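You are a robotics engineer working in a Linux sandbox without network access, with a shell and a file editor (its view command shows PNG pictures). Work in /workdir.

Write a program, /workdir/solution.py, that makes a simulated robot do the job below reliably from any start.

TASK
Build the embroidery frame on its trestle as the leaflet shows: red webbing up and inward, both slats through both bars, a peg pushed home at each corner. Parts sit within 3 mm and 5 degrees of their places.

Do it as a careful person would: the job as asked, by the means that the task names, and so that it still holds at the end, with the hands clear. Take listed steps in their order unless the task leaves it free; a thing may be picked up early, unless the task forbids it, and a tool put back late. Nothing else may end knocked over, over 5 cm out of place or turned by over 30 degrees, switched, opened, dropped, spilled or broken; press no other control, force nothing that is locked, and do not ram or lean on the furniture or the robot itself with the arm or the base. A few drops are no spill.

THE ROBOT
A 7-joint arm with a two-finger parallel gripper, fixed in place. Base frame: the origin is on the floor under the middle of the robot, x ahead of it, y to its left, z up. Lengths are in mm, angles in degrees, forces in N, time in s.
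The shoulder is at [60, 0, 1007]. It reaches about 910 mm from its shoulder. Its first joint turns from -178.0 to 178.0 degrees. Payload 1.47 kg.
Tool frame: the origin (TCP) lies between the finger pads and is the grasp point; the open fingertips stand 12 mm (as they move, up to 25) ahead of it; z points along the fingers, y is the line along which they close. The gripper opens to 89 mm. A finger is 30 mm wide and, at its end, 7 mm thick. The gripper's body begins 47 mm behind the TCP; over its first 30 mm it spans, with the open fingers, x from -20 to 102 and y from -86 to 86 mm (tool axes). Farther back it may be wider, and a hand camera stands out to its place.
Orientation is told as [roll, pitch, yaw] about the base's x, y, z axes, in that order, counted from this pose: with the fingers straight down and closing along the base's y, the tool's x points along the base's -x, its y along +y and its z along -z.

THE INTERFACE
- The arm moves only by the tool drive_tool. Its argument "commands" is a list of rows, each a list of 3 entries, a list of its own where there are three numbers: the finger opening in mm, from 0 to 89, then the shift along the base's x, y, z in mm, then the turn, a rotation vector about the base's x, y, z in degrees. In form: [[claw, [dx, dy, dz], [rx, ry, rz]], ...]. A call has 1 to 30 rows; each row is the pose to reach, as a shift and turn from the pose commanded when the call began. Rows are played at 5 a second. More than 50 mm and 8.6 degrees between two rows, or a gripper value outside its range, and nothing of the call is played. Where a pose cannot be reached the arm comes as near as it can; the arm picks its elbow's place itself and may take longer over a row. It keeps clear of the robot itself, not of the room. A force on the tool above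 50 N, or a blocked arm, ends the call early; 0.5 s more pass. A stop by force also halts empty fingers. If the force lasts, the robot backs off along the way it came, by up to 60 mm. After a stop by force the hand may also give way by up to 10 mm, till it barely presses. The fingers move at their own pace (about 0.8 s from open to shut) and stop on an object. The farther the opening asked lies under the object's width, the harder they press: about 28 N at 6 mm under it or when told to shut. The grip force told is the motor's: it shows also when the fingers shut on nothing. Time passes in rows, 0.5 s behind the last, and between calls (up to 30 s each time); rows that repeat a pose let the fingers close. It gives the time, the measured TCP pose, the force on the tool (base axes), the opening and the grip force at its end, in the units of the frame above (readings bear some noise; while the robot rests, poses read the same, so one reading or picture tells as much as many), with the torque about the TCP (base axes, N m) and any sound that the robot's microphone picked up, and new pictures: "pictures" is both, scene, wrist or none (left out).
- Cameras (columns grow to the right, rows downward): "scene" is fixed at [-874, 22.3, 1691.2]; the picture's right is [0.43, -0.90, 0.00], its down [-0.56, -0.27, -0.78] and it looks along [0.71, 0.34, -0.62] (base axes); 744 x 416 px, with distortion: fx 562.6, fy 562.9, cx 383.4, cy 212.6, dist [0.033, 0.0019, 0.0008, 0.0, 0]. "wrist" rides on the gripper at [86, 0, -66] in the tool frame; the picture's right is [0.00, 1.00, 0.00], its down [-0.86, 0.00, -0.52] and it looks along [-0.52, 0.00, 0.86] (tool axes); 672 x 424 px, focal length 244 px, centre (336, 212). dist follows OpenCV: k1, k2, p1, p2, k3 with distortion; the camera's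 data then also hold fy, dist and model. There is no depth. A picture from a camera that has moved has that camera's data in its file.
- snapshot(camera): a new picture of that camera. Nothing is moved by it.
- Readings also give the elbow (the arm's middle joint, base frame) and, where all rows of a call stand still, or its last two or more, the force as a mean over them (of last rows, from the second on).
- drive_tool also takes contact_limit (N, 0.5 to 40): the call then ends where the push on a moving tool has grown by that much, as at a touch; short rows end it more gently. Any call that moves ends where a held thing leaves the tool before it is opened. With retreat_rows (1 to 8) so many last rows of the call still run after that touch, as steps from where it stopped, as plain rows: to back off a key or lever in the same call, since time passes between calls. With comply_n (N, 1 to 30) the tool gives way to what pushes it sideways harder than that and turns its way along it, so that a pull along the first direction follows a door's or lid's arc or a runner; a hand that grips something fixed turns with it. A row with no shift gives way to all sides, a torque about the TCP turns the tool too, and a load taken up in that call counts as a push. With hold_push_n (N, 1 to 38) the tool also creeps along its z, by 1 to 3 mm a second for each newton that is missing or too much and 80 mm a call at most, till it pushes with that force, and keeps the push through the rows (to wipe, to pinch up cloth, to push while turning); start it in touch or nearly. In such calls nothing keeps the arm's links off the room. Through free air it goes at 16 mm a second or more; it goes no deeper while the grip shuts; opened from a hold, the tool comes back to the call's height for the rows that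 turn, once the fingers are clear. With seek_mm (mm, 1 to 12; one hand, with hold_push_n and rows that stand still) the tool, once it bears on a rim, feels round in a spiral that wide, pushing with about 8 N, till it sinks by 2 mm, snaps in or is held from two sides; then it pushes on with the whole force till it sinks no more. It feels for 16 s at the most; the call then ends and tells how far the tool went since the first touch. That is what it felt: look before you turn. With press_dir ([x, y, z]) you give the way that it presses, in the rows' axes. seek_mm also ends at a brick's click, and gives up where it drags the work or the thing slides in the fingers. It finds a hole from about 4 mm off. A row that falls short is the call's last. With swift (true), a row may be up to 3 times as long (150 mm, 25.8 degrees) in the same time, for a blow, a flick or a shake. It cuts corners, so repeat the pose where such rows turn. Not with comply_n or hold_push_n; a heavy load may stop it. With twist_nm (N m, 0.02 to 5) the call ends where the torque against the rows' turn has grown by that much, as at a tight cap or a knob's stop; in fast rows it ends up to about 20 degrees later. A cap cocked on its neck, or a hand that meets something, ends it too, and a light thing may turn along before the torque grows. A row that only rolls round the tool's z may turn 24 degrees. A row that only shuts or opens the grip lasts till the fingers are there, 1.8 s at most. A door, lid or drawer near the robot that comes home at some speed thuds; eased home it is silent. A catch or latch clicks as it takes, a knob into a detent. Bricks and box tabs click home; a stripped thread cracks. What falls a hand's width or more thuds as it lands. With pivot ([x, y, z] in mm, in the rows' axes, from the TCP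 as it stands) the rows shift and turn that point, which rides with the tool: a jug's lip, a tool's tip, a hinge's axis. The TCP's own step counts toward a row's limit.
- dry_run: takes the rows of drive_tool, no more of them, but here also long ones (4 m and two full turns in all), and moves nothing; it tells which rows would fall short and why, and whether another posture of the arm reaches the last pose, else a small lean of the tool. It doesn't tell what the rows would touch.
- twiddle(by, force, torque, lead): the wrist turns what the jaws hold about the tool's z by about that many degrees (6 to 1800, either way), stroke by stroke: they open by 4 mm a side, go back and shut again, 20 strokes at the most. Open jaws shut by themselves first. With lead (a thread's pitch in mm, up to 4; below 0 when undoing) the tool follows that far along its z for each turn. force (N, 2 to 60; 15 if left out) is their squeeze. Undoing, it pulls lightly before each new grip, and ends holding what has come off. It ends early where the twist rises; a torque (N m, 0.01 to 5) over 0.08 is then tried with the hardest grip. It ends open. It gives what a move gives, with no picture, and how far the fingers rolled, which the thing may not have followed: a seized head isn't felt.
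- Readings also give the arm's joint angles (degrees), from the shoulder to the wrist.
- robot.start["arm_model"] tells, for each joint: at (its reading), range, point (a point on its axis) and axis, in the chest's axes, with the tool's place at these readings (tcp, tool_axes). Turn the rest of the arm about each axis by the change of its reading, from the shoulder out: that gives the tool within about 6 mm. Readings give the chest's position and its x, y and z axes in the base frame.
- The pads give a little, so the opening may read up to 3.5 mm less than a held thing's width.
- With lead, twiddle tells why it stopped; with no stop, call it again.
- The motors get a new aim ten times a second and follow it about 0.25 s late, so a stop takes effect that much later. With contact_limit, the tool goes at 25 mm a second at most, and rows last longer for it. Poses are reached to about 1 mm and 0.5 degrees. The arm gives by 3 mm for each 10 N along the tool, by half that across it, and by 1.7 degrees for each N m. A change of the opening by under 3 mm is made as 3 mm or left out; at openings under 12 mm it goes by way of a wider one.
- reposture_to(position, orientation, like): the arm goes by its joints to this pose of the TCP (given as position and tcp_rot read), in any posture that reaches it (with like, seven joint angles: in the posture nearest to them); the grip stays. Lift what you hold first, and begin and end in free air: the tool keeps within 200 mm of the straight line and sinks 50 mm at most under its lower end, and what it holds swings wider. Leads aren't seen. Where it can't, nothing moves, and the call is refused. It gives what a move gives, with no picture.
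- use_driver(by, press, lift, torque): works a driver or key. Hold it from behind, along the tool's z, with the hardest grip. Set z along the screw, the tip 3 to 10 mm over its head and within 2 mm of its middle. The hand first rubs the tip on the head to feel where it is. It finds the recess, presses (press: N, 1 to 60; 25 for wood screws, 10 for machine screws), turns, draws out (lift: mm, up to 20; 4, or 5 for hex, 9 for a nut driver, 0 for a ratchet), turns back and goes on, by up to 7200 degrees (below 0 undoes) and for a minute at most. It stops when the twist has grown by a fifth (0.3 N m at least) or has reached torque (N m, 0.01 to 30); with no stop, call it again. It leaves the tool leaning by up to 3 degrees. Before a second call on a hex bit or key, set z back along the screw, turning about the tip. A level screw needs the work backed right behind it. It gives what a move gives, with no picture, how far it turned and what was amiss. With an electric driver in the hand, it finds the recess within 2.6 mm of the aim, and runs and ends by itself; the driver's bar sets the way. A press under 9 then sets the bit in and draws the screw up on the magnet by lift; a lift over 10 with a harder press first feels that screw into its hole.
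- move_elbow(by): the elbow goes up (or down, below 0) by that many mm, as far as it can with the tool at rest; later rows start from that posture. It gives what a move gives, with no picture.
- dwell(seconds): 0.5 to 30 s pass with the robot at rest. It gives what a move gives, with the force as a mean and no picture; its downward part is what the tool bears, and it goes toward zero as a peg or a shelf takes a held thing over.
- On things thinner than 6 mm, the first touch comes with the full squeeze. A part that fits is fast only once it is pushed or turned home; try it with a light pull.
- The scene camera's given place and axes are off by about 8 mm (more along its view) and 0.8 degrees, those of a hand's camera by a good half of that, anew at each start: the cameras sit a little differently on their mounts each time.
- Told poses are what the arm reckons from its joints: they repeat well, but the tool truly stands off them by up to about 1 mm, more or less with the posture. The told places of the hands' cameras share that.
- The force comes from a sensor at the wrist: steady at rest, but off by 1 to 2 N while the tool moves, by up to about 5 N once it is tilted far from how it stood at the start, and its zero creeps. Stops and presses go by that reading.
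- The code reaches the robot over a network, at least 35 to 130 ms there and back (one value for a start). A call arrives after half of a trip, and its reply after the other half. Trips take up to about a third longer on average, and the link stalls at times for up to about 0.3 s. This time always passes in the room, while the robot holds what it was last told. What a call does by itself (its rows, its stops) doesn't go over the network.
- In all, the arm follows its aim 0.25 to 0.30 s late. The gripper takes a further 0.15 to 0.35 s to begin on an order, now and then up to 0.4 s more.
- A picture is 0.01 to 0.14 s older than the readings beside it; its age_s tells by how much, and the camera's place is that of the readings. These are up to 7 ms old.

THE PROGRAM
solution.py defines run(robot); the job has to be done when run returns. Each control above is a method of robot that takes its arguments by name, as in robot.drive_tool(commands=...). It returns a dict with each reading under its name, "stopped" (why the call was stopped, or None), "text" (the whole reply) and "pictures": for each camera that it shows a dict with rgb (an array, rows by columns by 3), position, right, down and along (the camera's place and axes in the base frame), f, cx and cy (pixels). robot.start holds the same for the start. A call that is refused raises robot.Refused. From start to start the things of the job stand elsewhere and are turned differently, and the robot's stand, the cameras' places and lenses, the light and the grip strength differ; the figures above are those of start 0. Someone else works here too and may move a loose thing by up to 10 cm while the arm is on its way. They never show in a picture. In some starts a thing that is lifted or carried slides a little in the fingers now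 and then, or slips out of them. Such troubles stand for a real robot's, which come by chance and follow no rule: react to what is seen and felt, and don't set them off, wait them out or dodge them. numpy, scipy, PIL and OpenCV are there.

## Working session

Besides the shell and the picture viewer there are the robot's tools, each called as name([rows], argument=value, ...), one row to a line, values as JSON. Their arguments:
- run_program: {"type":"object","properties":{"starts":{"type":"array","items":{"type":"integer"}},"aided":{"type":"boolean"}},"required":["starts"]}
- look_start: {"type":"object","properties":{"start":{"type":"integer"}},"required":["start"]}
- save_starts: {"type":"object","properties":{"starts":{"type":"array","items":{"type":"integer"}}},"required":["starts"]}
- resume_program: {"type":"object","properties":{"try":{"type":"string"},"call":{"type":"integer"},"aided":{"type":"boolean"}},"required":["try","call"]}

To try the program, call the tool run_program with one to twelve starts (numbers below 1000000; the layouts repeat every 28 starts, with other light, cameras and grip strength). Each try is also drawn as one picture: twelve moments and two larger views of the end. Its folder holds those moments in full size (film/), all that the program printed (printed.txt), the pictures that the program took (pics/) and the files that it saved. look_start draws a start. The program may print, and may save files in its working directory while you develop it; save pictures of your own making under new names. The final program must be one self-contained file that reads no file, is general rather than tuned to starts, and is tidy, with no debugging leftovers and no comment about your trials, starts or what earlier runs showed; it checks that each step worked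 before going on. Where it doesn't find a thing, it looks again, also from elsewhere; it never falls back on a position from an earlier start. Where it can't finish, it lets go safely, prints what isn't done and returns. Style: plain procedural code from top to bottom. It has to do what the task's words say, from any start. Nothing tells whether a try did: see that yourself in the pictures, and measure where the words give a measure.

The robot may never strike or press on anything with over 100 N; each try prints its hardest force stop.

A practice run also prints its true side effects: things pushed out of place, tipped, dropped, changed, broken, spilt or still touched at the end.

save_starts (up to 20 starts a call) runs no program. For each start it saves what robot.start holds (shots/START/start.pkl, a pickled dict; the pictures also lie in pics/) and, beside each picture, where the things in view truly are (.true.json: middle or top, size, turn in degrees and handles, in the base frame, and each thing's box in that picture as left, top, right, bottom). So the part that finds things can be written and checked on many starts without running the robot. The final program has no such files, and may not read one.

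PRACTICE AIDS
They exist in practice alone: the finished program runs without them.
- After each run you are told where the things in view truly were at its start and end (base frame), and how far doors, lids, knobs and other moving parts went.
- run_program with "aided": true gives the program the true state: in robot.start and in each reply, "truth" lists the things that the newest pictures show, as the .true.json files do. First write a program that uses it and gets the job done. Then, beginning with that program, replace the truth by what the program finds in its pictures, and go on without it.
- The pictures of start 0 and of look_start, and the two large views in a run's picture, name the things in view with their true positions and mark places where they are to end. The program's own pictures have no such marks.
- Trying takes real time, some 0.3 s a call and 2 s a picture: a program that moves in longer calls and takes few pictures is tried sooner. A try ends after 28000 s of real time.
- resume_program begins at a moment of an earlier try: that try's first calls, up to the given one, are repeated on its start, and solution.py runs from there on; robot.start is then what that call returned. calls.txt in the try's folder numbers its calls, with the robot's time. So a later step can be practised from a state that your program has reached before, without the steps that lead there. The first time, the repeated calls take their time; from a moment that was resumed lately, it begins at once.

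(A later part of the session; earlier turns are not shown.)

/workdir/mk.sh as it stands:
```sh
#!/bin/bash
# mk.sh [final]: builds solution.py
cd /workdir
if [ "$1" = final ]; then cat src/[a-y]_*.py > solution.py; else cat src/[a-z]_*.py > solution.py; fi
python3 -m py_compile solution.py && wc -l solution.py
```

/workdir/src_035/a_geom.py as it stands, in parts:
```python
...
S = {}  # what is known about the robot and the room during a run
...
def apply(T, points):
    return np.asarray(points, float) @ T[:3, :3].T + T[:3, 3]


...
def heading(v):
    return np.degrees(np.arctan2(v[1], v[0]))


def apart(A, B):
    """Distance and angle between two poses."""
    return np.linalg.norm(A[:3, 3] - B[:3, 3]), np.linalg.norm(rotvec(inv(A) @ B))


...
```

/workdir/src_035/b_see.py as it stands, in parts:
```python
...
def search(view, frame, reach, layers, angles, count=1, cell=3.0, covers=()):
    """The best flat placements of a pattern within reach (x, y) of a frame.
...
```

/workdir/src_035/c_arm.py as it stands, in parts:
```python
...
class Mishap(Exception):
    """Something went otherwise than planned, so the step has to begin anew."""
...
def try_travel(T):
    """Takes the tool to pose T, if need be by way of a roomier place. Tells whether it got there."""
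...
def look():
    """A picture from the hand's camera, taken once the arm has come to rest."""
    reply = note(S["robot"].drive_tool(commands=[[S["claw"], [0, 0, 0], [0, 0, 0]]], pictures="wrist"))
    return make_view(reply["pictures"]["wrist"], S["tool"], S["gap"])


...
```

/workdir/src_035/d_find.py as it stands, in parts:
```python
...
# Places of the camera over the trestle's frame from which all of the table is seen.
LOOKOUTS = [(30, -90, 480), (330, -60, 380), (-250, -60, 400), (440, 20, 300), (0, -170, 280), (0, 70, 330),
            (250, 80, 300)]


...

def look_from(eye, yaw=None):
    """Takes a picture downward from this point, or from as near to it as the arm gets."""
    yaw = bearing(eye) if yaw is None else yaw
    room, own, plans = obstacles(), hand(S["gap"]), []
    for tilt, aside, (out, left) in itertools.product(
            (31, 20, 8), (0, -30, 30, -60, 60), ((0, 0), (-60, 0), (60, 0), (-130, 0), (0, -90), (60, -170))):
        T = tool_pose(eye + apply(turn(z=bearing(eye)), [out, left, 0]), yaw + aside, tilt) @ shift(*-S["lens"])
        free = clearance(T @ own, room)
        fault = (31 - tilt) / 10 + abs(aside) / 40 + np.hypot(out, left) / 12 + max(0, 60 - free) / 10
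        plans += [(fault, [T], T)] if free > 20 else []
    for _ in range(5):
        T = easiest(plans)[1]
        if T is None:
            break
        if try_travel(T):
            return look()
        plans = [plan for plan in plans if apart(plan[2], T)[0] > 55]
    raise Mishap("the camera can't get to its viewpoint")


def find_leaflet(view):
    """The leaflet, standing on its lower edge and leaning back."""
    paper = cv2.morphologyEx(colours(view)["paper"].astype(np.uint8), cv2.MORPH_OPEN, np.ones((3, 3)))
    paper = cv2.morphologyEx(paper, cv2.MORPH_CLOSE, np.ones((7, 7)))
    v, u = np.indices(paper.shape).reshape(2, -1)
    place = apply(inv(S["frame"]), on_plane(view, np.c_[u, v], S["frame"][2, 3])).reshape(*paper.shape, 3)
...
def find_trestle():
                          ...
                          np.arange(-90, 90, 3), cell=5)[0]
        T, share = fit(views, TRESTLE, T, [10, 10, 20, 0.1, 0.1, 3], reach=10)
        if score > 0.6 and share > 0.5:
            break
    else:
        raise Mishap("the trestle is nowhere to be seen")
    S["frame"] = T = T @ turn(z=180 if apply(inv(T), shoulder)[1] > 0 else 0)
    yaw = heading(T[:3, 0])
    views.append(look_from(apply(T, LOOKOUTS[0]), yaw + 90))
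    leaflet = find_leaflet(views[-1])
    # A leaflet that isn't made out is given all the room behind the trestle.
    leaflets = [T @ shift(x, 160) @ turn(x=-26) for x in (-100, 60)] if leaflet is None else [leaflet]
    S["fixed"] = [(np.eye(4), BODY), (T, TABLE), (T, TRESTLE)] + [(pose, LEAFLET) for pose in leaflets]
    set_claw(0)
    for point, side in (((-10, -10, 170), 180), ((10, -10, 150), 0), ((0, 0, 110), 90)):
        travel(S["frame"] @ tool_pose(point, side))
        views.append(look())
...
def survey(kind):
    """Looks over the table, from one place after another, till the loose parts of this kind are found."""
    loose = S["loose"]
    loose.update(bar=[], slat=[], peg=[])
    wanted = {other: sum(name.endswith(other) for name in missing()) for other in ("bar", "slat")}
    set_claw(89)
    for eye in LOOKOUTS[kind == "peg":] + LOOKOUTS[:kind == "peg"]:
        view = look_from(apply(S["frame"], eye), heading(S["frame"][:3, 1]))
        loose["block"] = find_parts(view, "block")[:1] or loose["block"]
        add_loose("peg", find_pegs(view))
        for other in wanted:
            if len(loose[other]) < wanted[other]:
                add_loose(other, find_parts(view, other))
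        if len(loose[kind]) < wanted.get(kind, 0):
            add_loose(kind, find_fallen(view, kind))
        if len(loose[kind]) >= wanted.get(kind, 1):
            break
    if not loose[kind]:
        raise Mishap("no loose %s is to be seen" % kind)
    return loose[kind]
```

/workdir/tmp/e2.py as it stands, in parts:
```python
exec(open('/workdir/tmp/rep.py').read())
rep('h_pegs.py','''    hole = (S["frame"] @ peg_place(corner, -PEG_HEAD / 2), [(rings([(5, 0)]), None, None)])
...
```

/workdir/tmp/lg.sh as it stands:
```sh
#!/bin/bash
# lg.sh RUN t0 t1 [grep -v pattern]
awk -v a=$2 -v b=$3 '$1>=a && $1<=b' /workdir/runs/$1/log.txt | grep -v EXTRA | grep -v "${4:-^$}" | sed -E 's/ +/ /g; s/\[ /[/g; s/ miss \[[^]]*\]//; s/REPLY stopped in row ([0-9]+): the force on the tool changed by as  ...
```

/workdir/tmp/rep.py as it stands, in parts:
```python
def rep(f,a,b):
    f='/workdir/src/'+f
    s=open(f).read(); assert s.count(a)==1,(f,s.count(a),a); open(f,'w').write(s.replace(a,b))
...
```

run_program(starts=[84,83,55,77], aided=true)

```text
start 84: the program ran to its end; ended at 600 s after 345 calls; force stops 0; side effects: none; picture: runs/036_start84/film.png
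truly, at the start (base frame, mm): frame bar middle [187.0, 530.0, 755.0], turned 4.0 degrees; frame slat middle [-263.0, 532.0, 755.0], turned 67.0 degrees; frame bar middle [290.0, 628.0, 755.0], turned -1.0 degrees; frame slat middle [-204.0, 506.0, 755.0], turned 67.0 degrees; corner peg middle [430.0, 416.0, 747.0], turned -147.0 degrees; corner peg middle [347.0, 453.0, 747.0], turned 6.0 degrees; corner peg middle [392.0, 664.0, 747.0], turned -79.0 degrees; corner peg middle [334.0, 502.0, 747.0], turned 138.0 degrees; corner peg block middle [380.0, 536.0, 755.0], turned 0.0 degrees
truly, at the end (base frame, mm): frame bar middle [-105.0, 537.0, 789.0], turned 0.0 degrees; frame slat middle [0.0, 637.0, 787.0], turned 0.0 degrees; frame bar middle [105.0, 536.0, 789.0], turned -180.0 degrees; frame slat middle [0.0, 437.0, 787.0], turned 180.0 degrees; corner peg middle [110.0, 636.0, 793.0], turned 26.0 degrees; corner peg middle [-110.0, 437.0, 793.0], turned -45.0 degrees; corner peg middle [-110.0, 636.0, 793.0], turned -104.0 degrees; corner peg middle [110.0, 437.0, 793.0], turned 156.0 degrees; slat rest middle [-233.0, 519.0, 746.0], turned -23.0 degrees; leaflet middle [5.0, 856.0, 873.0], turned 7.0 degrees; corner peg block middle [380.0, 536.0, 755.0], turned 0.0 degrees
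Trying again: the peg has slipped out of the fingers
The frame is built.
calls 346 looks 85 cpu 41 ['292']

start 83: the program ran to its end; ended at 1118 s after 904 calls; force stops 0; side effects: hw pin2 on the floor; picture: runs/036_start83/film.png
truly, at the start (base frame, mm): frame bar middle [224.0, 396.0, 755.0], turned 10.0 degrees; frame slat middle [-283.0, 493.0, 755.0], turned 108.0 degrees; frame bar middle [331.0, 442.0, 755.0], turned -1.0 degrees; frame slat middle [-222.0, 512.0, 755.0], turned 108.0 degrees; corner peg middle [437.0, 278.0, 764.0], turned -54.0 degrees; corner peg middle [399.0, 360.0, 764.0], turned 91.0 degrees; corner peg middle [526.0, 472.0, 747.0], turned 138.0 degrees; corner peg middle [422.0, 489.0, 747.0], turned -116.0 degrees; leaflet middle [113.0, 745.0, 873.0], turned 5.0 degrees; slat rest middle [-252.0, 503.0, 746.0], turned 18.0 degrees
truly, at the end (base frame, mm): frame bar middle [-55.0, 437.0, 789.0], turned 0.0 degrees; frame slat middle [50.0, 537.0, 787.0], turned 180.0 degrees; frame bar middle [156.0, 436.0, 789.0], turned 180.0 degrees; frame slat middle [50.0, 337.0, 787.0], turned 0.0 degrees; corner peg middle [160.0, 537.0, 793.0], turned -9.0 degrees; corner peg middle [160.0, 337.0, 793.0], turned 1.0 degrees; corner peg middle [-59.0, 537.0, 793.0], turned -60.0 degrees; slat rest middle [-253.0, 503.0, 746.0], turned 18.0 degrees
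Trying again: the peg has slipped out of the fingers
Trying again: the camera can't get to its viewpoint
Trying again: no loose peg is to be seen
Trying again: the camera can't get to its viewpoint
Trying again: no loose peg is to be seen
Trying again: the camera can't get to its viewpoint
Trying again: no loose peg is to be seen
Trying again: no loose peg is to be seen
Trying again: no loose peg is to be seen
Trying again: the camera can't get to its viewpoint
Trying again: the camera can't get to its viewpoint
Trying again: the camera can't get to its viewpoint
Trying again: the camera can't get to its viewpoint
Not seen in place: near left peg.
calls 546 looks 132 cpu 111 ['411', '580', '640', '678', '740', '777', '837', '897', '955', '994', '1035', '1075', '1115']

start 55: the program ran to its end; ended at 558 s after 330 calls; force stops 0; side effects: none; picture: runs/036_start55/film.png
truly, at the start (base frame, mm): frame bar middle [224.0, 396.0, 755.0], turned 10.0 degrees; frame slat middle [-283.0, 493.0, 755.0], turned 108.0 degrees; frame bar middle [331.0, 442.0, 755.0], turned -1.0 degrees; frame slat middle [-222.0, 512.0, 755.0], turned 108.0 degrees; corner peg middle [437.0, 278.0, 764.0], turned -54.0 degrees; corner peg middle [399.0, 360.0, 764.0], turned 91.0 degrees; corner peg middle [526.0, 472.0, 747.0], turned 138.0 degrees; corner peg middle [422.0, 489.0, 747.0], turned -116.0 degrees; slat rest middle [-252.0, 503.0, 746.0], turned 18.0 degrees
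truly, at the end (base frame, mm): frame bar middle [-56.0, 436.0, 789.0], turned 0.0 degrees; frame slat middle [50.0, 536.0, 787.0], turned 180.0 degrees; frame bar middle [155.0, 436.0, 789.0], turned 180.0 degrees; frame slat middle [49.0, 336.0, 787.0], turned 0.0 degrees; corner peg middle [-61.0, 336.0, 793.0], turned 23.0 degrees; corner peg middle [159.0, 336.0, 793.0], turned 11.0 degrees; corner peg middle [-60.0, 536.0, 793.0], turned -133.0 degrees; corner peg middle [160.0, 536.0, 793.0], turned -90.0 degrees; leaflet middle [113.0, 745.0, 873.0], turned 5.0 degrees; slat rest middle [-252.0, 503.0, 746.0], turned 18.0 degrees; corner peg block middle [427.0, 343.0, 755.0], turned -18.0 degrees
The frame is built.
calls 331 looks 85 cpu 44 []

start 77: the program ran to its end; ended at 606 s after 328 calls; force stops 0; side effects: none; picture: runs/036_start77/film.png
truly, at the start (base frame, mm): frame bar middle [476.0, 312.0, 755.0], turned 142.0 degrees; frame slat middle [92.0, 684.0, 755.0], turned 70.0 degrees; frame bar middle [548.0, 280.0, 755.0], turned -45.0 degrees; frame slat middle [152.0, 663.0, 755.0], turned 70.0 degrees; corner peg middle [538.0, 120.0, 747.0], turned -115.0 degrees; corner peg middle [695.0, 183.0, 747.0], turned 129.0 degrees; corner peg middle [626.0, 251.0, 770.0], turned -51.0 degrees; corner peg middle [743.0, 358.0, 747.0], turned 84.0 degrees; slat rest middle [122.0, 674.0, 746.0], turned -20.0 degrees
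truly, at the end (base frame, mm): frame bar middle [418.0, 411.0, 789.0], turned 135.0 degrees; frame slat middle [415.0, 556.0, 787.0], turned 135.0 degrees; frame bar middle [269.0, 560.0, 789.0], turned -45.0 degrees; frame slat middle [273.0, 415.0, 787.0], turned -45.0 degrees; corner peg middle [336.0, 634.0, 793.0], turned -161.0 degrees; corner peg middle [351.0, 338.0, 793.0], turned 0.0 degrees; corner peg middle [492.0, 479.0, 793.0], turned 99.0 degrees; corner peg middle [195.0, 492.0, 793.0], turned 76.0 degrees; slat rest middle [122.0, 674.0, 746.0], turned -20.0 degrees; leaflet middle [588.0, 680.0, 873.0], turned -31.0 degrees; corner peg block middle [608.0, 237.0, 755.0], turned -51.0 degrees
The frame is built.
calls 329 looks 80 cpu 72 []
```

```bash
cd /workdir && W=190 tmp/lg.sh 036_start83 375 425 | grep -v "fit peg" | head -50
```

```text
 376 reposture [305.82 -2.68 97.76] [60 15 -4 125 -8 30 34] like off 2.0
 379 move True limit 4 [306.1 -2.26 42.66] [0.23 0.18 0.13] F [0.1 -0.1 -0.3] [61 22 -4 126 -10 22 36]
 382 TOUCH row 11
 382 move False limit 3 [306.19 -2.15 27.66] [0.33 0.28 1.13] F [-0.1 -0.3 0.1] [61 24 -4 126 -11 20 36]
 384 claw 21.8 21.6 F [0. -0.2 -0.2]
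 386 move True [305.04 -2.4 149.36] [-1.2 -0.2 -0.5] F [0.1 -0.1 -0.4] [60 9 -2 123 -8 38 33]
 387 claw 89 88.9 F [0. 0. -0.1]
 387 easiest 1.61 of 90
 390 reposture [269.93 3.29 95.38] [72 15 -3 125 -48 40 110] like off 2.0
 391 look 58 tool [269.93 3.39 95.58 -46.7 2.14 169.16] gap 88.9
 391 fit block [58] share 0.86 [377.33 -93.36 14.88 0.03 0.03 161.58] moved [-0.54 -0.85 0.08 0.02 0. 0.07]
 391 find_pegs () [[306, 8, 7, 52, 91, 91], [399, -194, 7, 90, 9, 9], [365, -97, 7, 86, 32, 32]]
 391 plan_peg 0.2 [306. 8. 7. 52. 91. 91.] ((27, 15, np.True_), 'tilt 18', 'skew 0')
 393 claw 27 27.3 F [-0.1 0. 0. ]
 395 reposture [307.95 8.61 113.46] [52 32 2 90 6 74 20] like off 2.0
 396 look 59 tool [307.95 8.51 113.36 -23.24 -6.22 -148.23] gap 27.3
 399 move True limit 4 [307.72 8.53 61.46] [0.26 0.52 0.28] F [0.4 0.1 -0.1] [52 37 2 92 6 68 20]
 400 look 60 tool [307.62 8.33 61.26 -23.89 -6.39 -148.14] gap 27.3
 403 TOUCH row 12
 403 move False limit 4 [306.71 7.35 28.46] [-0.24 -0.57 0.3 ] F [-0.1 -0.3 0.8] [52 39 2 94 7 64 20]
 404 claw 0 14.8 F [0.6 -0.1 0.2]
 404 PICKED peg 3
 406 move True limit 5 [306.71 7.45 30.56] [-0.2 0.1 0. ] F [0.3 0.1 -0.3] [52 39 2 94 7 64 20]
 407 move True [306.04 6.71 113.96] [-0.7 -0.7 -0.9] F [0.2 -0.1 -0.5] [51 32 2 91 6 74 21]
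 407 easiest 1.29 of 52
 410 reposture [210.31 85.56 166.24] [51 40 6 76 30 91 -54] like off 2.0
 411 REPLY the held thing left the tool; the commanded pose is now the measured one | clock: 411.3 position: [230.8, 533.0, 899.0] tcp_rot: [-35.9, 29.4, -59.4] ft_force: [0.9, -0.6, -1.6] f
 411 HEARD thud
 411 MISHAP the peg has slipped out of the fingers
 412 HEARD thud
 412 claw 10.0 9.9 F [0.5 0.2 -0.4]
 414 move True [201.84 95.67 179.75] [0.49 0.23 -0.28] F [0.2 0.1 -0.6] [53 39 2 76 36 92 -83]
 415 move True [201.54 95.77 179.65] [-0.3 0.1 -0.1] F [0.2 0.1 -0.4] [53 39 2 76 36 92 -83]
 416 claw 89 88.9 F [0.3 0. -0.3]
 416 easiest 1.03 of 79
 419 reposture [20.06 -55.09 178.66] [64 -28 20 158 54 34 -79] like off 0.0
 420 look 61 tool [20.06 -55.09 177.86 16.23 28.12 -58.48] gap 88.9
 420 see_peg (-1, 1) 0.4
 420 fit trestle [61] share 0.95 [-0.03 0.01 -0.21 0. 0. 0.02] moved [-0.03 0.01 -0.21 0. 0. 0.02]
 420 fit bar [61] share 0.76 [-110.29 0.44 47.81 0.01 0.04 -0. ] moved [-0.26 0.48 0.02 0.01 0.04 -0.02]
 420 out_of_place left bar 0.48680927197318624
 420 fit trestle [61] share 0.95 [-0.03 0.01 -0.21 0. 0. 0.02] moved [-0.03 0.01 -0.21 0. 0. 0.02]
 420 fit bar [61] share 0.95 [110.15 0.19 48. -0.55 -0.22 179.93] moved [-0.18 -0.14 0.2 -0.14 0.35 -0.09]
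 420 out_of_place right bar 0.649835008560748
 420 fit trestle [61] share 0.95 [-0.03 0.01 -0.21 0. 0. 0.02] moved [-0.03 0.01 -0.21 0. 0. 0.02]
 420 fit slat [61] share 0.93 [0.01 -99.82 47.61 -0.03 -0.02 -0.04] moved [0. 0.17 -0.18 -0.03 -0.02 -0.06]
 420 out_of_place near slat 0.33406290580318654
 420 fit trestle [61] share 0.95 [-0.03 0.01 -0.21 0. 0. 0.02] moved [-0.03 0.01 -0.21 0. 0. 0.02]
 420 fit slat [61] share 1.00 [0.27 100.65 47.6 0.04 0.1 -0.1 ] moved [0.34 0.64 -0.19 0.03 0.1 -0.12]
 420 out_of_place far slat 0.9653774057430482
```

View /workdir/runs/036_start83/film.png

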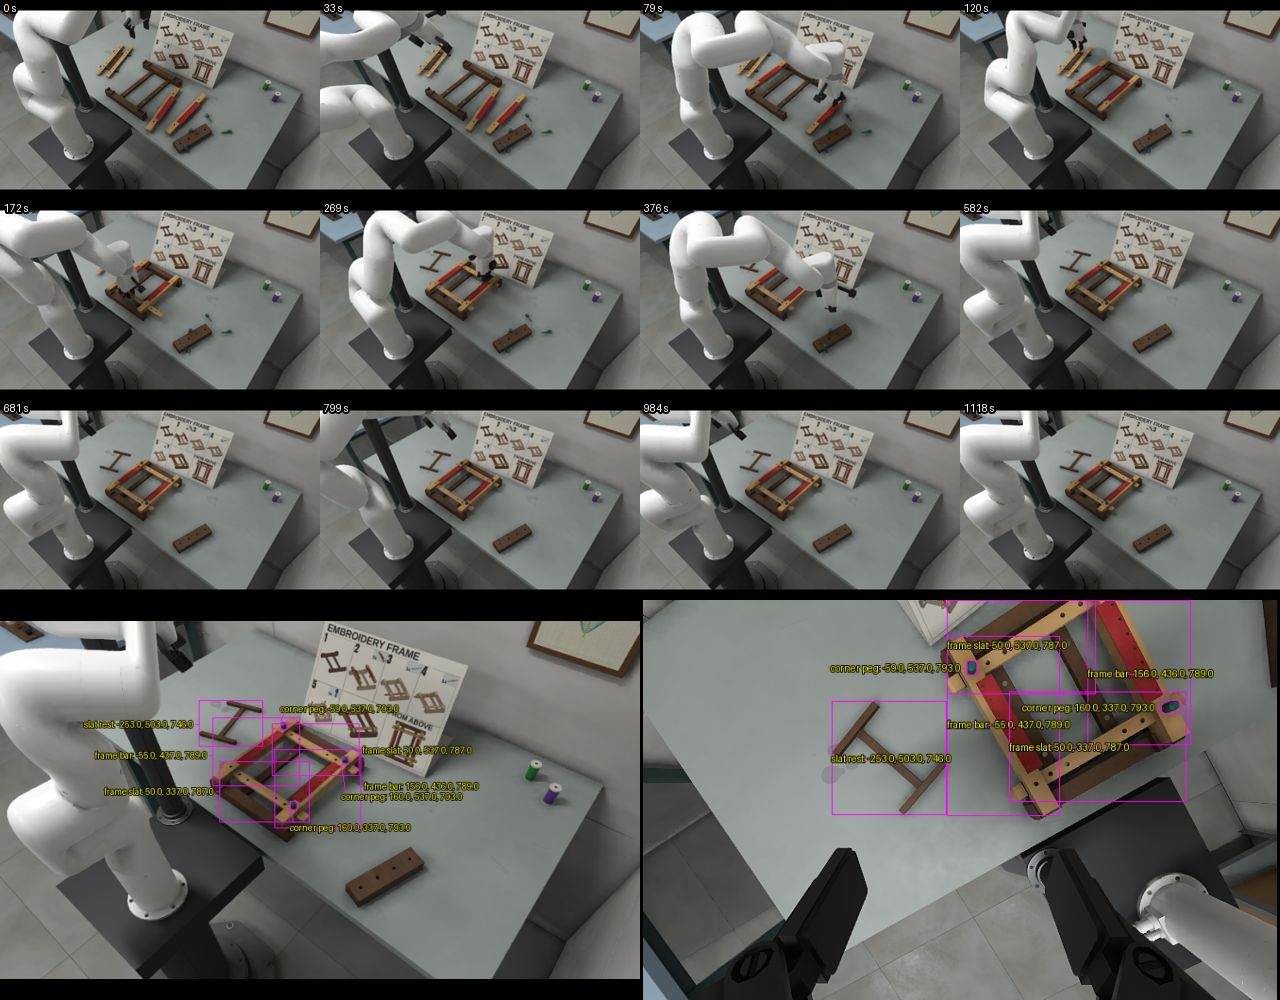

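```bash
cd /workdir && cat > tmp/s1.py <<'E'
import re,os,numpy as np
n=0
for run in sorted(os.listdir('runs')):
    f=f'runs/{run}/log.txt'
    if not os.path.exists(f) or run<'013': continue
    L=open(f).read().split('\n'); n+=1
    if any('PROVOKED' in l for l in L): n-=1; continue
    for i,l in enumerate(L):
        if 'MISHAP' in l and 'slipped' in l:
            prev=[x for x in L[max(0,i-12):i] if ' move ' in x or ' reposture ' in x or 'PICKED' in x]
            nxt=[x for x in L[i:i+6] if ' move ' in x]
            pos=lambda x:re.search(r'\[([^\]]*)\]',x).group(1) if '[' in x else x.strip()
            rp=[x for x in L[max(0,i-3):i] if 'REPLY' in x]
            p=re.search(r'position: \[([^\]]*)\]',rp[0]).group(1) if rp and 'position' in rp[0] else ''
            pk=[int(x.split()[0]) for x in L[:i] if 'PICKED' in x or 'claw 0 ' in x]
            done=open(f'runs/{run}/printed.txt').read()
            print(run,l.split()[0],l.split()[3],'dt',int(l.split()[0])-pk[-1],'prev',prev[-1].split()[1],pos(prev[-1]),'| z',p.split(',')[-1],'OK' if 'is built' in done else 'FAIL')
print(n,'runs')
E
python3 tmp/s1.py
```

```text
013_start3 49 part dt 2 prev move 285.89  10.2   40.95 | z  881.6 FAIL
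013_start4 344 part dt 4 prev move 338.92 -17.73 118.15 | z  908.3 FAIL
014_start12 47 part dt 1 prev move 290.04   1.15  41.52 | z  879.8 FAIL
014_start3 80 part dt 1 prev move 285.53  10.25  41.12 | z  872.5 FAIL
014_start8 276 part dt 1 prev move  466.26 -108.99   28.5  | z  858.0 FAIL
015_start15 64 bar dt 16 prev move -106.77    0.52   91.45 | z  824.7 OK
021_start34 806 peg dt 8 prev reposture  84.16   9.78 172.22 | z  883.1 FAIL
026_start34 585 peg dt 5 prev move 274.46  -2.13 115.06 | z  869.7 OK
026_start40 51 bar dt 2 prev PICKED 49 PICKED bar 1 | z  882.2 OK
026_start40 173 slat dt 2 prev PICKED 171 PICKED slat 1 | z  862.5 OK
026_start40 386 peg dt 8 prev reposture 263.2    9.24 167.56 | z  902.4 OK
027_start45 87 bar dt 3 prev move 285.53  54.75 139.53 | z  882.9 OK
027_start47 56 bar dt 2 prev PICKED 54 PICKED bar 1 | z  880.6 OK
027_start47 779 peg dt 16 prev move 465.22 131.36 113.   | z  849.5 OK
028_start47 50 bar dt 1 prev PICKED 49 PICKED bar 1 | z  865.8 OK
028_start57 80 bar dt 1 prev PICKED 79 PICKED bar 2 | z  872.9 OK
031_start49 51 bar dt 1 prev PICKED 50 PICKED bar 1 | z  881.5 FAIL
031_start49 707 peg dt 4 prev move  378.15 -127.14  114.42 | z  961.8 FAIL
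031_start74 50 bar dt 1 prev PICKED 49 PICKED bar 1 | z  878.9 OK
031_start74 496 peg dt 6 prev move 363.15 -73.35 114.23 | z  871.5 OK
031_start83 48 bar dt 2 prev PICKED 46 PICKED bar 1 | z  871.5 OK
034_start59 272 slat dt 2 prev PICKED 270 PICKED slat 3 | z  864.6 FAIL
035_start63 57 peg dt 3 prev move 480.53 -42.8  127.99 | z  838.6 FAIL
035_start84 496 peg dt 3 prev move  334.85 -111.12   27.14 | z  853.8 FAIL
036_start83 411 peg dt 7 prev reposture 210.31  85.56 166.24 | z  899.0 FAIL
036_start84 292 peg dt 5 prev move  419.05 -104.35  114.85 | z  856.7 OK
71 runs
```

```bash
cd /workdir && W=150 tmp/lg.sh 036_start83 545 680 | grep -v "fit \|see_peg\|out_of_place" | head -90
```

```text
 545 TOUCH row 14
 545 move False limit 30 [110.14 -98.62 102.1 ] [0.14 1.38 23.8 ] F [-0.2 -0.7 1. ] [71 -10 3 151 1 39 -48]
 546 move True [109.56 -100.74 147.3 ] [-0.47 -0.71 0. ] F [0. -0.3 -0.5] [70 -17 3 148 1 48 -47]
 547 look 79 tool [109.56 -100.64 147. 0.22 -0.44 -60.1 ] gap 0.0
 548 move True [109.38 -100.87 197. ] [-0.2 -0.2 -0. ] F [-0.2 -0.3 -0.4] [70 -22 4 143 1 58 -47]
 550 claw 89 88.9 F [0. -0.4 -0.5]
 550 easiest 0.05 of 90
 552 reposture [329.02 -99.81 278.4 ] [40 -16 -2 132 33 48 -72] like off 0.0
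 553 look 80 tool [329.82 -100.71 278.3 24.11 24.5 -87.46] gap 88.9
 553 find_parts ('block',) [[377, -93, 15, 0, 0, 162]]
 553 find_pegs () []
 553 easiest 2.02 of 58
 556 reposture [14.75 11.95 327. ] [52 -26 31 129 19 54 -3] like off 0.0
 558 reposture [-96.03 11.73 369.45] [59 -30 40 123 11 55 23] like off 0.0
 558 NO JOINT WAY [-270.21 -94.87 298.18 -138.62 -80.02 -38.43]
 558 GO_STRAIGHT False
 562 move True limit 10 [-100.32 30.47 307.46] [0.31 -0.66 0.3 ] F [-0.1 -0.4 -0.4] [73 -20 32 129 -3 44 35]
 562 GO_STRAIGHT True
 562 NO JOINT WAY [-270.21 -94.87 298.18 -138.62 -80.02 -38.43]
 571 REPLY None | clock: 570.7 position: [-158.3, 387.3, 1041.1] tcp_rot: [-1.0, 29.2, -115.5] ft_force: [-0.2, -0.3, -0.4] ft_torque: [0.07, -0.02, -
 571 move False limit 10 [-207.97 -48.43 301.27] [62.24 46.44 3.09] F [-0.2 -0.3 -0.4] [157 -19 -23 128 -39 63 86]
 571 GO_STRAIGHT False
 571 easiest 2.49 of 43
 571 NO JOINT WAY [-215.13 -80.11 298.16 -38.73 -144.56 -10.77]
 571 GO_STRAIGHT False
 571 GO_STRAIGHT False
 571 NO JOINT WAY [-215.13 -80.11 298.16 -38.73 -144.56 -10.77]
 571 GO_STRAIGHT False
 571 easiest 7.71 of 29
 571 NO JOINT WAY [-249.22 -30.74 298.2 -38.73 -144.56 -10.77]
 571 GO_STRAIGHT False
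 571 GO_STRAIGHT False
 571 NO JOINT WAY [-249.22 -30.74 298.2 -38.73 -144.56 -10.77]
 571 GO_STRAIGHT False
 571 easiest 9.04 of 28
 571 NO JOINT WAY [-141.06 -28.98 298.15 -38.73 -144.56 -10.77]
 571 GO_STRAIGHT False
 571 GO_STRAIGHT False
 571 NO JOINT WAY [-141.06 -28.98 298.15 -38.73 -144.56 -10.77]
 571 GO_STRAIGHT False
 571 easiest 12.47 of 21
 571 NO JOINT WAY [-282.54 -147.79 322.01 -171.45 -45.94 -11.96]
 579 REPLY None | clock: 578.7 position: [-170.4, 371.2, 1044.7] tcp_rot: [-1.5, 26.0, -121.3] ft_force: [-0.1, 0.0, -0.5] ft_torque: [0.03, -0.01, -0
 579 move False limit 10 [-220.1 -64.51 304.87] [62.44 83.28 -17.14] F [-0.1 0. -0.5] [174 -20 -35 124 -39 71 94]
 579 GO_STRAIGHT False
 579 GO_STRAIGHT False
 579 NO JOINT WAY [-282.54 -147.79 322.01 -171.45 -45.94 -11.96]
 580 REPLY None | clock: 579.8 position: [-170.3, 371.2, 1044.6] tcp_rot: [-1.5, 26.0, -121.2] ft_force: [0.0, -0.2, -0.4] ft_torque: [0.05, 0.01, -0.
 580 move False limit 10 [-220. -64.51 304.77] [62.54 83.28 -17.24] F [0. -0.2 -0.4] [174 -20 -35 124 -39 71 94]
 580 GO_STRAIGHT False
 580 MISHAP the camera can't get to its viewpoint
 581 claw 89 88.9 F [-0.2 -0.1 -0.4]
 582 move True [-225.91 -76.01 332.17] [0.34 0.15 0.45] F [-0.2 -0.2 -0.5] [174 -20 -32 121 -38 76 94]
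 583 move True [-226.11 -77.01 331.87] [-0.2 -1. -0.3] F [-0.2 -0.2 -0.2] [174 -21 -32 121 -38 76 94]
 584 claw 89 88.9 F [-0.1 -0.1 -0.4]
 584 easiest 1.03 of 79
 588 reposture [19.66 -55.09 178.66] [82 -27 2 160 43 28 -71] like off 1.0
 588 look 81 tool [19.36 -55.09 178.66 16.18 28.14 -58.28] gap 88.9
 588 CHECK doubted []
 590 claw 89 88.9 F [0.1 -0.1 -0.5]
 590 easiest 0.05 of 90
 592 reposture [331.12 -100.81 278.6 ] [40 -16 -2 132 32 48 -72] like off 0.0
 592 look 82 tool [329.72 -100.31 278. 24.27 24.35 -87.51] gap 88.9
 592 find_parts ('block',) [[377, -93, 15, 0, 0, 162]]
 592 find_pegs () []
 592 easiest 2.02 of 58
 595 reposture [14.25 11.85 326.6 ] [52 -26 31 129 18 54 -2] like off 0.0
 597 reposture [-95.73 11.03 370.05] [59 -30 40 123 11 56 23] like off 1.0
 597 NO JOINT WAY [-270.21 -94.87 298.18 -138.62 -80.02 -38.43]
 597 GO_STRAIGHT False
 601 move True limit 10 [-100.42 31.17 306.06] [0.07 0.01 -1.1 ] F [-0.1 0. -0.4] [71 -20 33 130 -2 44 34]
 601 GO_STRAIGHT True
 601 NO JOINT WAY [-270.21 -94.87 298.18 -138.62 -80.02 -38.43]
 609 REPLY None | clock: 609.4 position: [-159.8, 386.7, 1040.9] tcp_rot: [-0.7, 29.1, -115.5] ft_force: [-0.1, -0.2, -0.4] ft_torque: [0.05, 0.0, -0.
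 609 move False limit 10 [-209.47 -49.03 301.07] [60.73 45.85 2.89] F [-0.1 -0.2 -0.4] [160 -19 -25 127 -39 64 87]
 609 GO_STRAIGHT False
 609 easiest 2.49 of 43
 609 NO JOINT WAY [-215.13 -80.11 298.16 -38.73 -144.56 -10.77]
 609 GO_STRAIGHT False
 609 GO_STRAIGHT False
 609 NO JOINT WAY [-215.13 -80.11 298.16 -38.73 -144.56 -10.77]
 609 GO_STRAIGHT False
 609 easiest 7.71 of 29
 609 NO JOINT WAY [-249.22 -30.74 298.2 -38.73 -144.56 -10.77]
 609 GO_STRAIGHT False
 609 GO_STRAIGHT False
 609 NO JOINT WAY [-249.22 -30.74 298.2 -38.73 -144.56 -10.77]
 609 GO_STRAIGHT False
 609 easiest 9.04 of 28
 615 reposture [-289.16 85.55 445.17] [119 -8 -5 116 -94 3 98] like off 4.0
```

```bash
cd /workdir && grep -n "LOOKOUTS\|look_from" src/*.py && cat > tmp/e3.py <<'E'
exec(open('/workdir/tmp/rep.py').read())
rep('d_find.py','''LOOKOUTS = [(30, -90, 480), (330, -60, 380), (-250, -60, 400), (440, 20, 300), (0, -170, 280), (0, 70, 330),
            (250, 80, 300)]
''','''OVERVIEW = (30, -90, 480)
LOOKOUTS = [(330, -60, 380), (0, -170, 280), (0, 70, 330), (440, 20, 300), (250, 80, 300), (-250, -60, 400)]
ROUNDS = {"bar": [OVERVIEW] + LOOKOUTS, "slat": [OVERVIEW] + LOOKOUTS[::-1], "peg": LOOKOUTS + [OVERVIEW]}
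''')
rep('d_find.py','''def look_from(eye, yaw=None):
    """Takes a picture downward from this point, or from as near to it as the arm gets."""
''','''def place_camera(eye, yaw=None):
    """Takes the camera to this point or near it, looking down. Tells whether it got there."""
''')
rep('d_find.py','''        if try_travel(T):
            return look()
        plans = [plan for plan in plans if apart(plan[2], T)[0] > 55]
    raise Mishap("the camera can't get to its viewpoint")
''','''        if try_travel(T):
            return True
        plans = [plan for plan in plans if apart(plan[2], T)[0] > 55]
    return False


def look_from(eye, yaw=None):
    if not place_camera(eye, yaw):
        raise Mishap("the camera can't get to its viewpoint")
    return look()
''')
rep('d_find.py','apply(T, LOOKOUTS[0])','apply(T, OVERVIEW)')
rep('d_find.py','''    for eye in LOOKOUTS[kind == "peg":] + LOOKOUTS[:kind == "peg"]:
        view = look_from(apply(S["frame"], eye), heading(S["frame"][:3, 1]))
''','''    for eye in ROUNDS[kind]:
        if not place_camera(apply(S["frame"], eye), heading(S["frame"][:3, 1])):
            continue
        view = look()
''')
E
python3 tmp/e3.py && ./mk.sh && W=150 tmp/lg.sh 036_start83 615 760 | grep  "look\|MISHAP" | head -40
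```

```text
src/d_find.py:22:LOOKOUTS = [(30, -90, 480), (330, -60, 380), (-250, -60, 400), (440, 20, 300), (0, -170, 280), (0, 70, 330),
src/d_find.py:35:def look_from(eye, yaw=None):
src/d_find.py:85:        views = [look_from(apply(ahead, [0, 450, 480]))]
src/d_find.py:95:    views.append(look_from(apply(T, LOOKOUTS[0]), yaw + 90))
src/d_find.py:153:        views = [look_from(apply(T, [0, 110 * side, 310])) for side in SIDES]
src/d_find.py:242:    for eye in LOOKOUTS[kind == "peg":] + LOOKOUTS[:kind == "peg"]:
src/d_find.py:243:        view = look_from(apply(S["frame"], eye), heading(S["frame"][:3, 1]))
src/f_bars.py:84:    view = look_from(apply(S["frame"], [40 * side, -20, 260]), heading(S["frame"][:3, 1]))
src/g_slats.py:110:    view = look_from(apply(line, [0, -60 * row, 250]), heading(line[:3, 1]))
src/h_pegs.py:99:    return look_from(eye, heading(toward) + np.clip(aside, -65, 65) if np.hypot(*toward[:2]) > 100 else None)
src/y_run.py:23:            view = look_from(apply(S["frame"], eye), heading(S["frame"][:3, 1]))
1820 solution.py
 618 look 83 tool [-141.24 -28.75 298.25 8.38 30.46 -29.3 ] gap 88.9
 626 look 84 tool [440.23 -20.48 198.29 24.45 24.03 -87.7 ] gap 88.9
 629 look 85 tool [34.81 -190.42 177.89 8.09 30.33 -29.43] gap 88.9
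 633 look 86 tool [-0.36 29.42 227.81 24.22 24.44 -87.84] gap 88.9
 637 look 87 tool [250.44 39.47 198.5 24.12 24.38 -87.76] gap 88.9
 640 look 88 tool [29.51 -130.41 378.62 24.11 24.5 -87.46] gap 88.9
 640 MISHAP no loose peg is to be seen
 648 look 89 tool [20.06 -54.89 178.36 16.26 28.48 -58.59] gap 88.9
 652 look 90 tool [330.12 -99.91 278.1 24.19 24.45 -87.75] gap 88.9
 678 MISHAP the camera can't get to its viewpoint
 686 look 91 tool [20.16 -54.99 177.96 16.43 28.13 -58.43] gap 88.9
 692 look 92 tool [330.12 -100.11 278. 24.43 24.35 -87.52] gap 88.9
 719 look 93 tool [-141.04 -28.75 298.65 8.13 30.42 -29.16] gap 88.9
 726 look 94 tool [439.63 -20.48 198.39 24.53 23.96 -87.73] gap 88.9
 729 look 95 tool [34.61 -190.12 178.49 8.07 30.33 -29.33] gap 88.9
 733 look 96 tool [-0.26 29.72 228.41 24.64 24.17 -87.77] gap 88.9
 737 look 97 tool [250.04 40.07 198.4 24.22 24.41 -87.58] gap 88.9
 740 look 98 tool [30.21 -130.41 378.52 24.3 24.49 -87.56] gap 88.9
 740 MISHAP no loose peg is to be seen
 747 look 99 tool [20.06 -54.59 178.06 16.17 28.06 -58.75] gap 88.9
 751 look 100 tool [330.22 -100.11 277.9 24.25 24.39 -87.68] gap 88.9
```

```bash
cd /workdir && ./mk.sh final && awk 'length>120{print FILENAME": "FNR": "length}' solution.py; python3 - <<'E'
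import ast,re,collections
src=open('/workdir/solution.py').read(); t=ast.parse(src)
names=collections.Counter(n.id for n in ast.walk(t) if isinstance(n,ast.Name) and isinstance(n.ctx,ast.Load))
for n in t.body:
    if isinstance(n,(ast.FunctionDef,ast.ClassDef)):
        if not names[n.name] and n.name!='run': print('unused',n.name)
        if isinstance(n,ast.FunctionDef):
            loads={x.id for x in ast.walk(n) if isinstance(x,ast.Name) and isinstance(x.ctx,ast.Load)}
            st={x.id for x in ast.walk(n) if isinstance(x,ast.Name) and isinstance(x.ctx,ast.Store)}|{a.arg for a in n.args.args}
            if st-loads-{'_'}: print('unused local',n.name,st-loads-{'_'})
            if not ast.get_docstring(n): print('  no doc',n.name,n.end_lineno-n.lineno)
    elif isinstance(n,ast.Assign):
        for x in ast.walk(n):
            if isinstance(x,ast.Name) and isinstance(x.ctx,ast.Store) and x.id.isupper() and not names[x.id]: print('unused',x.id)
print(re.findall(r'open\(|truth|debug|pickle|print\(.*',src))
E
grep -n "#" solution.py | grep -v "^.*# ---" | cut -c1-150
```

```text
1707 solution.py
  no doc shift 3
  no doc turn 3
  no doc inv 1
  no doc apply 1
  no doc rotvec 1
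  no doc heading 1
  no doc box 1
  no doc upright 1
  no doc camera 1
  no doc sample 3
  no doc travel 2
  no doc rise 1
  no doc bearing 1
  no doc look_from 3
  no doc mark_built 2
  no doc on_trestle 2
  no doc held_pose 1
['open(', 'open(', 'print("Trying again: %s" % trouble)', 'print("Not seen in place: %s." % ", ".join(undone) if undone else "The frame is built.")']
13:S = {}  # what is known about the robot and the room during a run
51:DOWN = turn(y=180)  # the tool with its fingers straight down
66:# A shape is a list of convex pieces: (corners, colour key, facing). The key
67:# weighs red, green and blue so that the piece reads higher than what is around
68:# it. A mark on a surface has the direction it faces; a solid piece has None.
74:BAR_X, SLAT_Y = 110.0, 100.0  # the corners, from the trestle's middle
75:SEAT, BAR_HALF = 34.0, 14.0  # the pockets' floor over the table; half a bar's thickness
76:LEVEL = SEAT + BAR_HALF  # the bars' and slats' middle over the table
77:PEG_HEAD = 16.0  # the height of a peg's head
102:# A peg's origin is the middle of its head; z runs from its point to its head.
117:# A finger's stretches, from its tip back: half its width, its thickness, and where the stretch begins and ends.
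128:PALM = [(box((-20, 38), (-32, 32), (-70, -46)), None, None)]  # as far as it shows in the hand's pictures
129:# The rest of the hand in the tool frame: camera, palm, body and wrist.
335:        if key is TEAL:  # a peg may stand in a hole, or lean on something
430:# The robot's own column and mast, which the hand and its load keep off.
673:# For each kind of part: its pattern, the angles to try, and the heights at which its middle may lie.
685:# Places of the camera over the trestle's frame from which all of the table is seen.
746:    table = shoulder[2] - 267  # a first guess: level with the robot's foot
768:    # A leaflet that isn't made out is given all the room behind the trestle.
777:    # A light touch between the rails tells the table's height.
796:    # Once a grasp has failed, a doubtful match is left to a closer look.
831:            # Pictures tell little of a slat's roll, so it counts as level unless they speak against that.
933:HOVER = 85.0  # how high over a grasp the hand comes and goes
1345:            # The fingers should close square to the peg, and the camera see it from the side.
1375:        if fault < best and clearance(T @ hand(0), others) > 0:  # the fingers mustn't straddle anything else
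1499:        # In so narrow a grip, a peg that was taken askew has swung square to the fingers.
1538:    beside = S["frame"] @ shift(y=20 * corner[1])  # here the point shows against plain wood
1539:    leeway = [*0.5 + 3 * abs(S["held"]["from"][2, :3]), 1.5, 4, 0.01]  # it slides mostly the way it was lifted
1611:            # The peg is round, so its y may be taken as the line along which the fingers close.
```

```bash
cd /workdir && cp solution.py solution_final_2.py && cp -r src src_037
```

```text
(no output)
```

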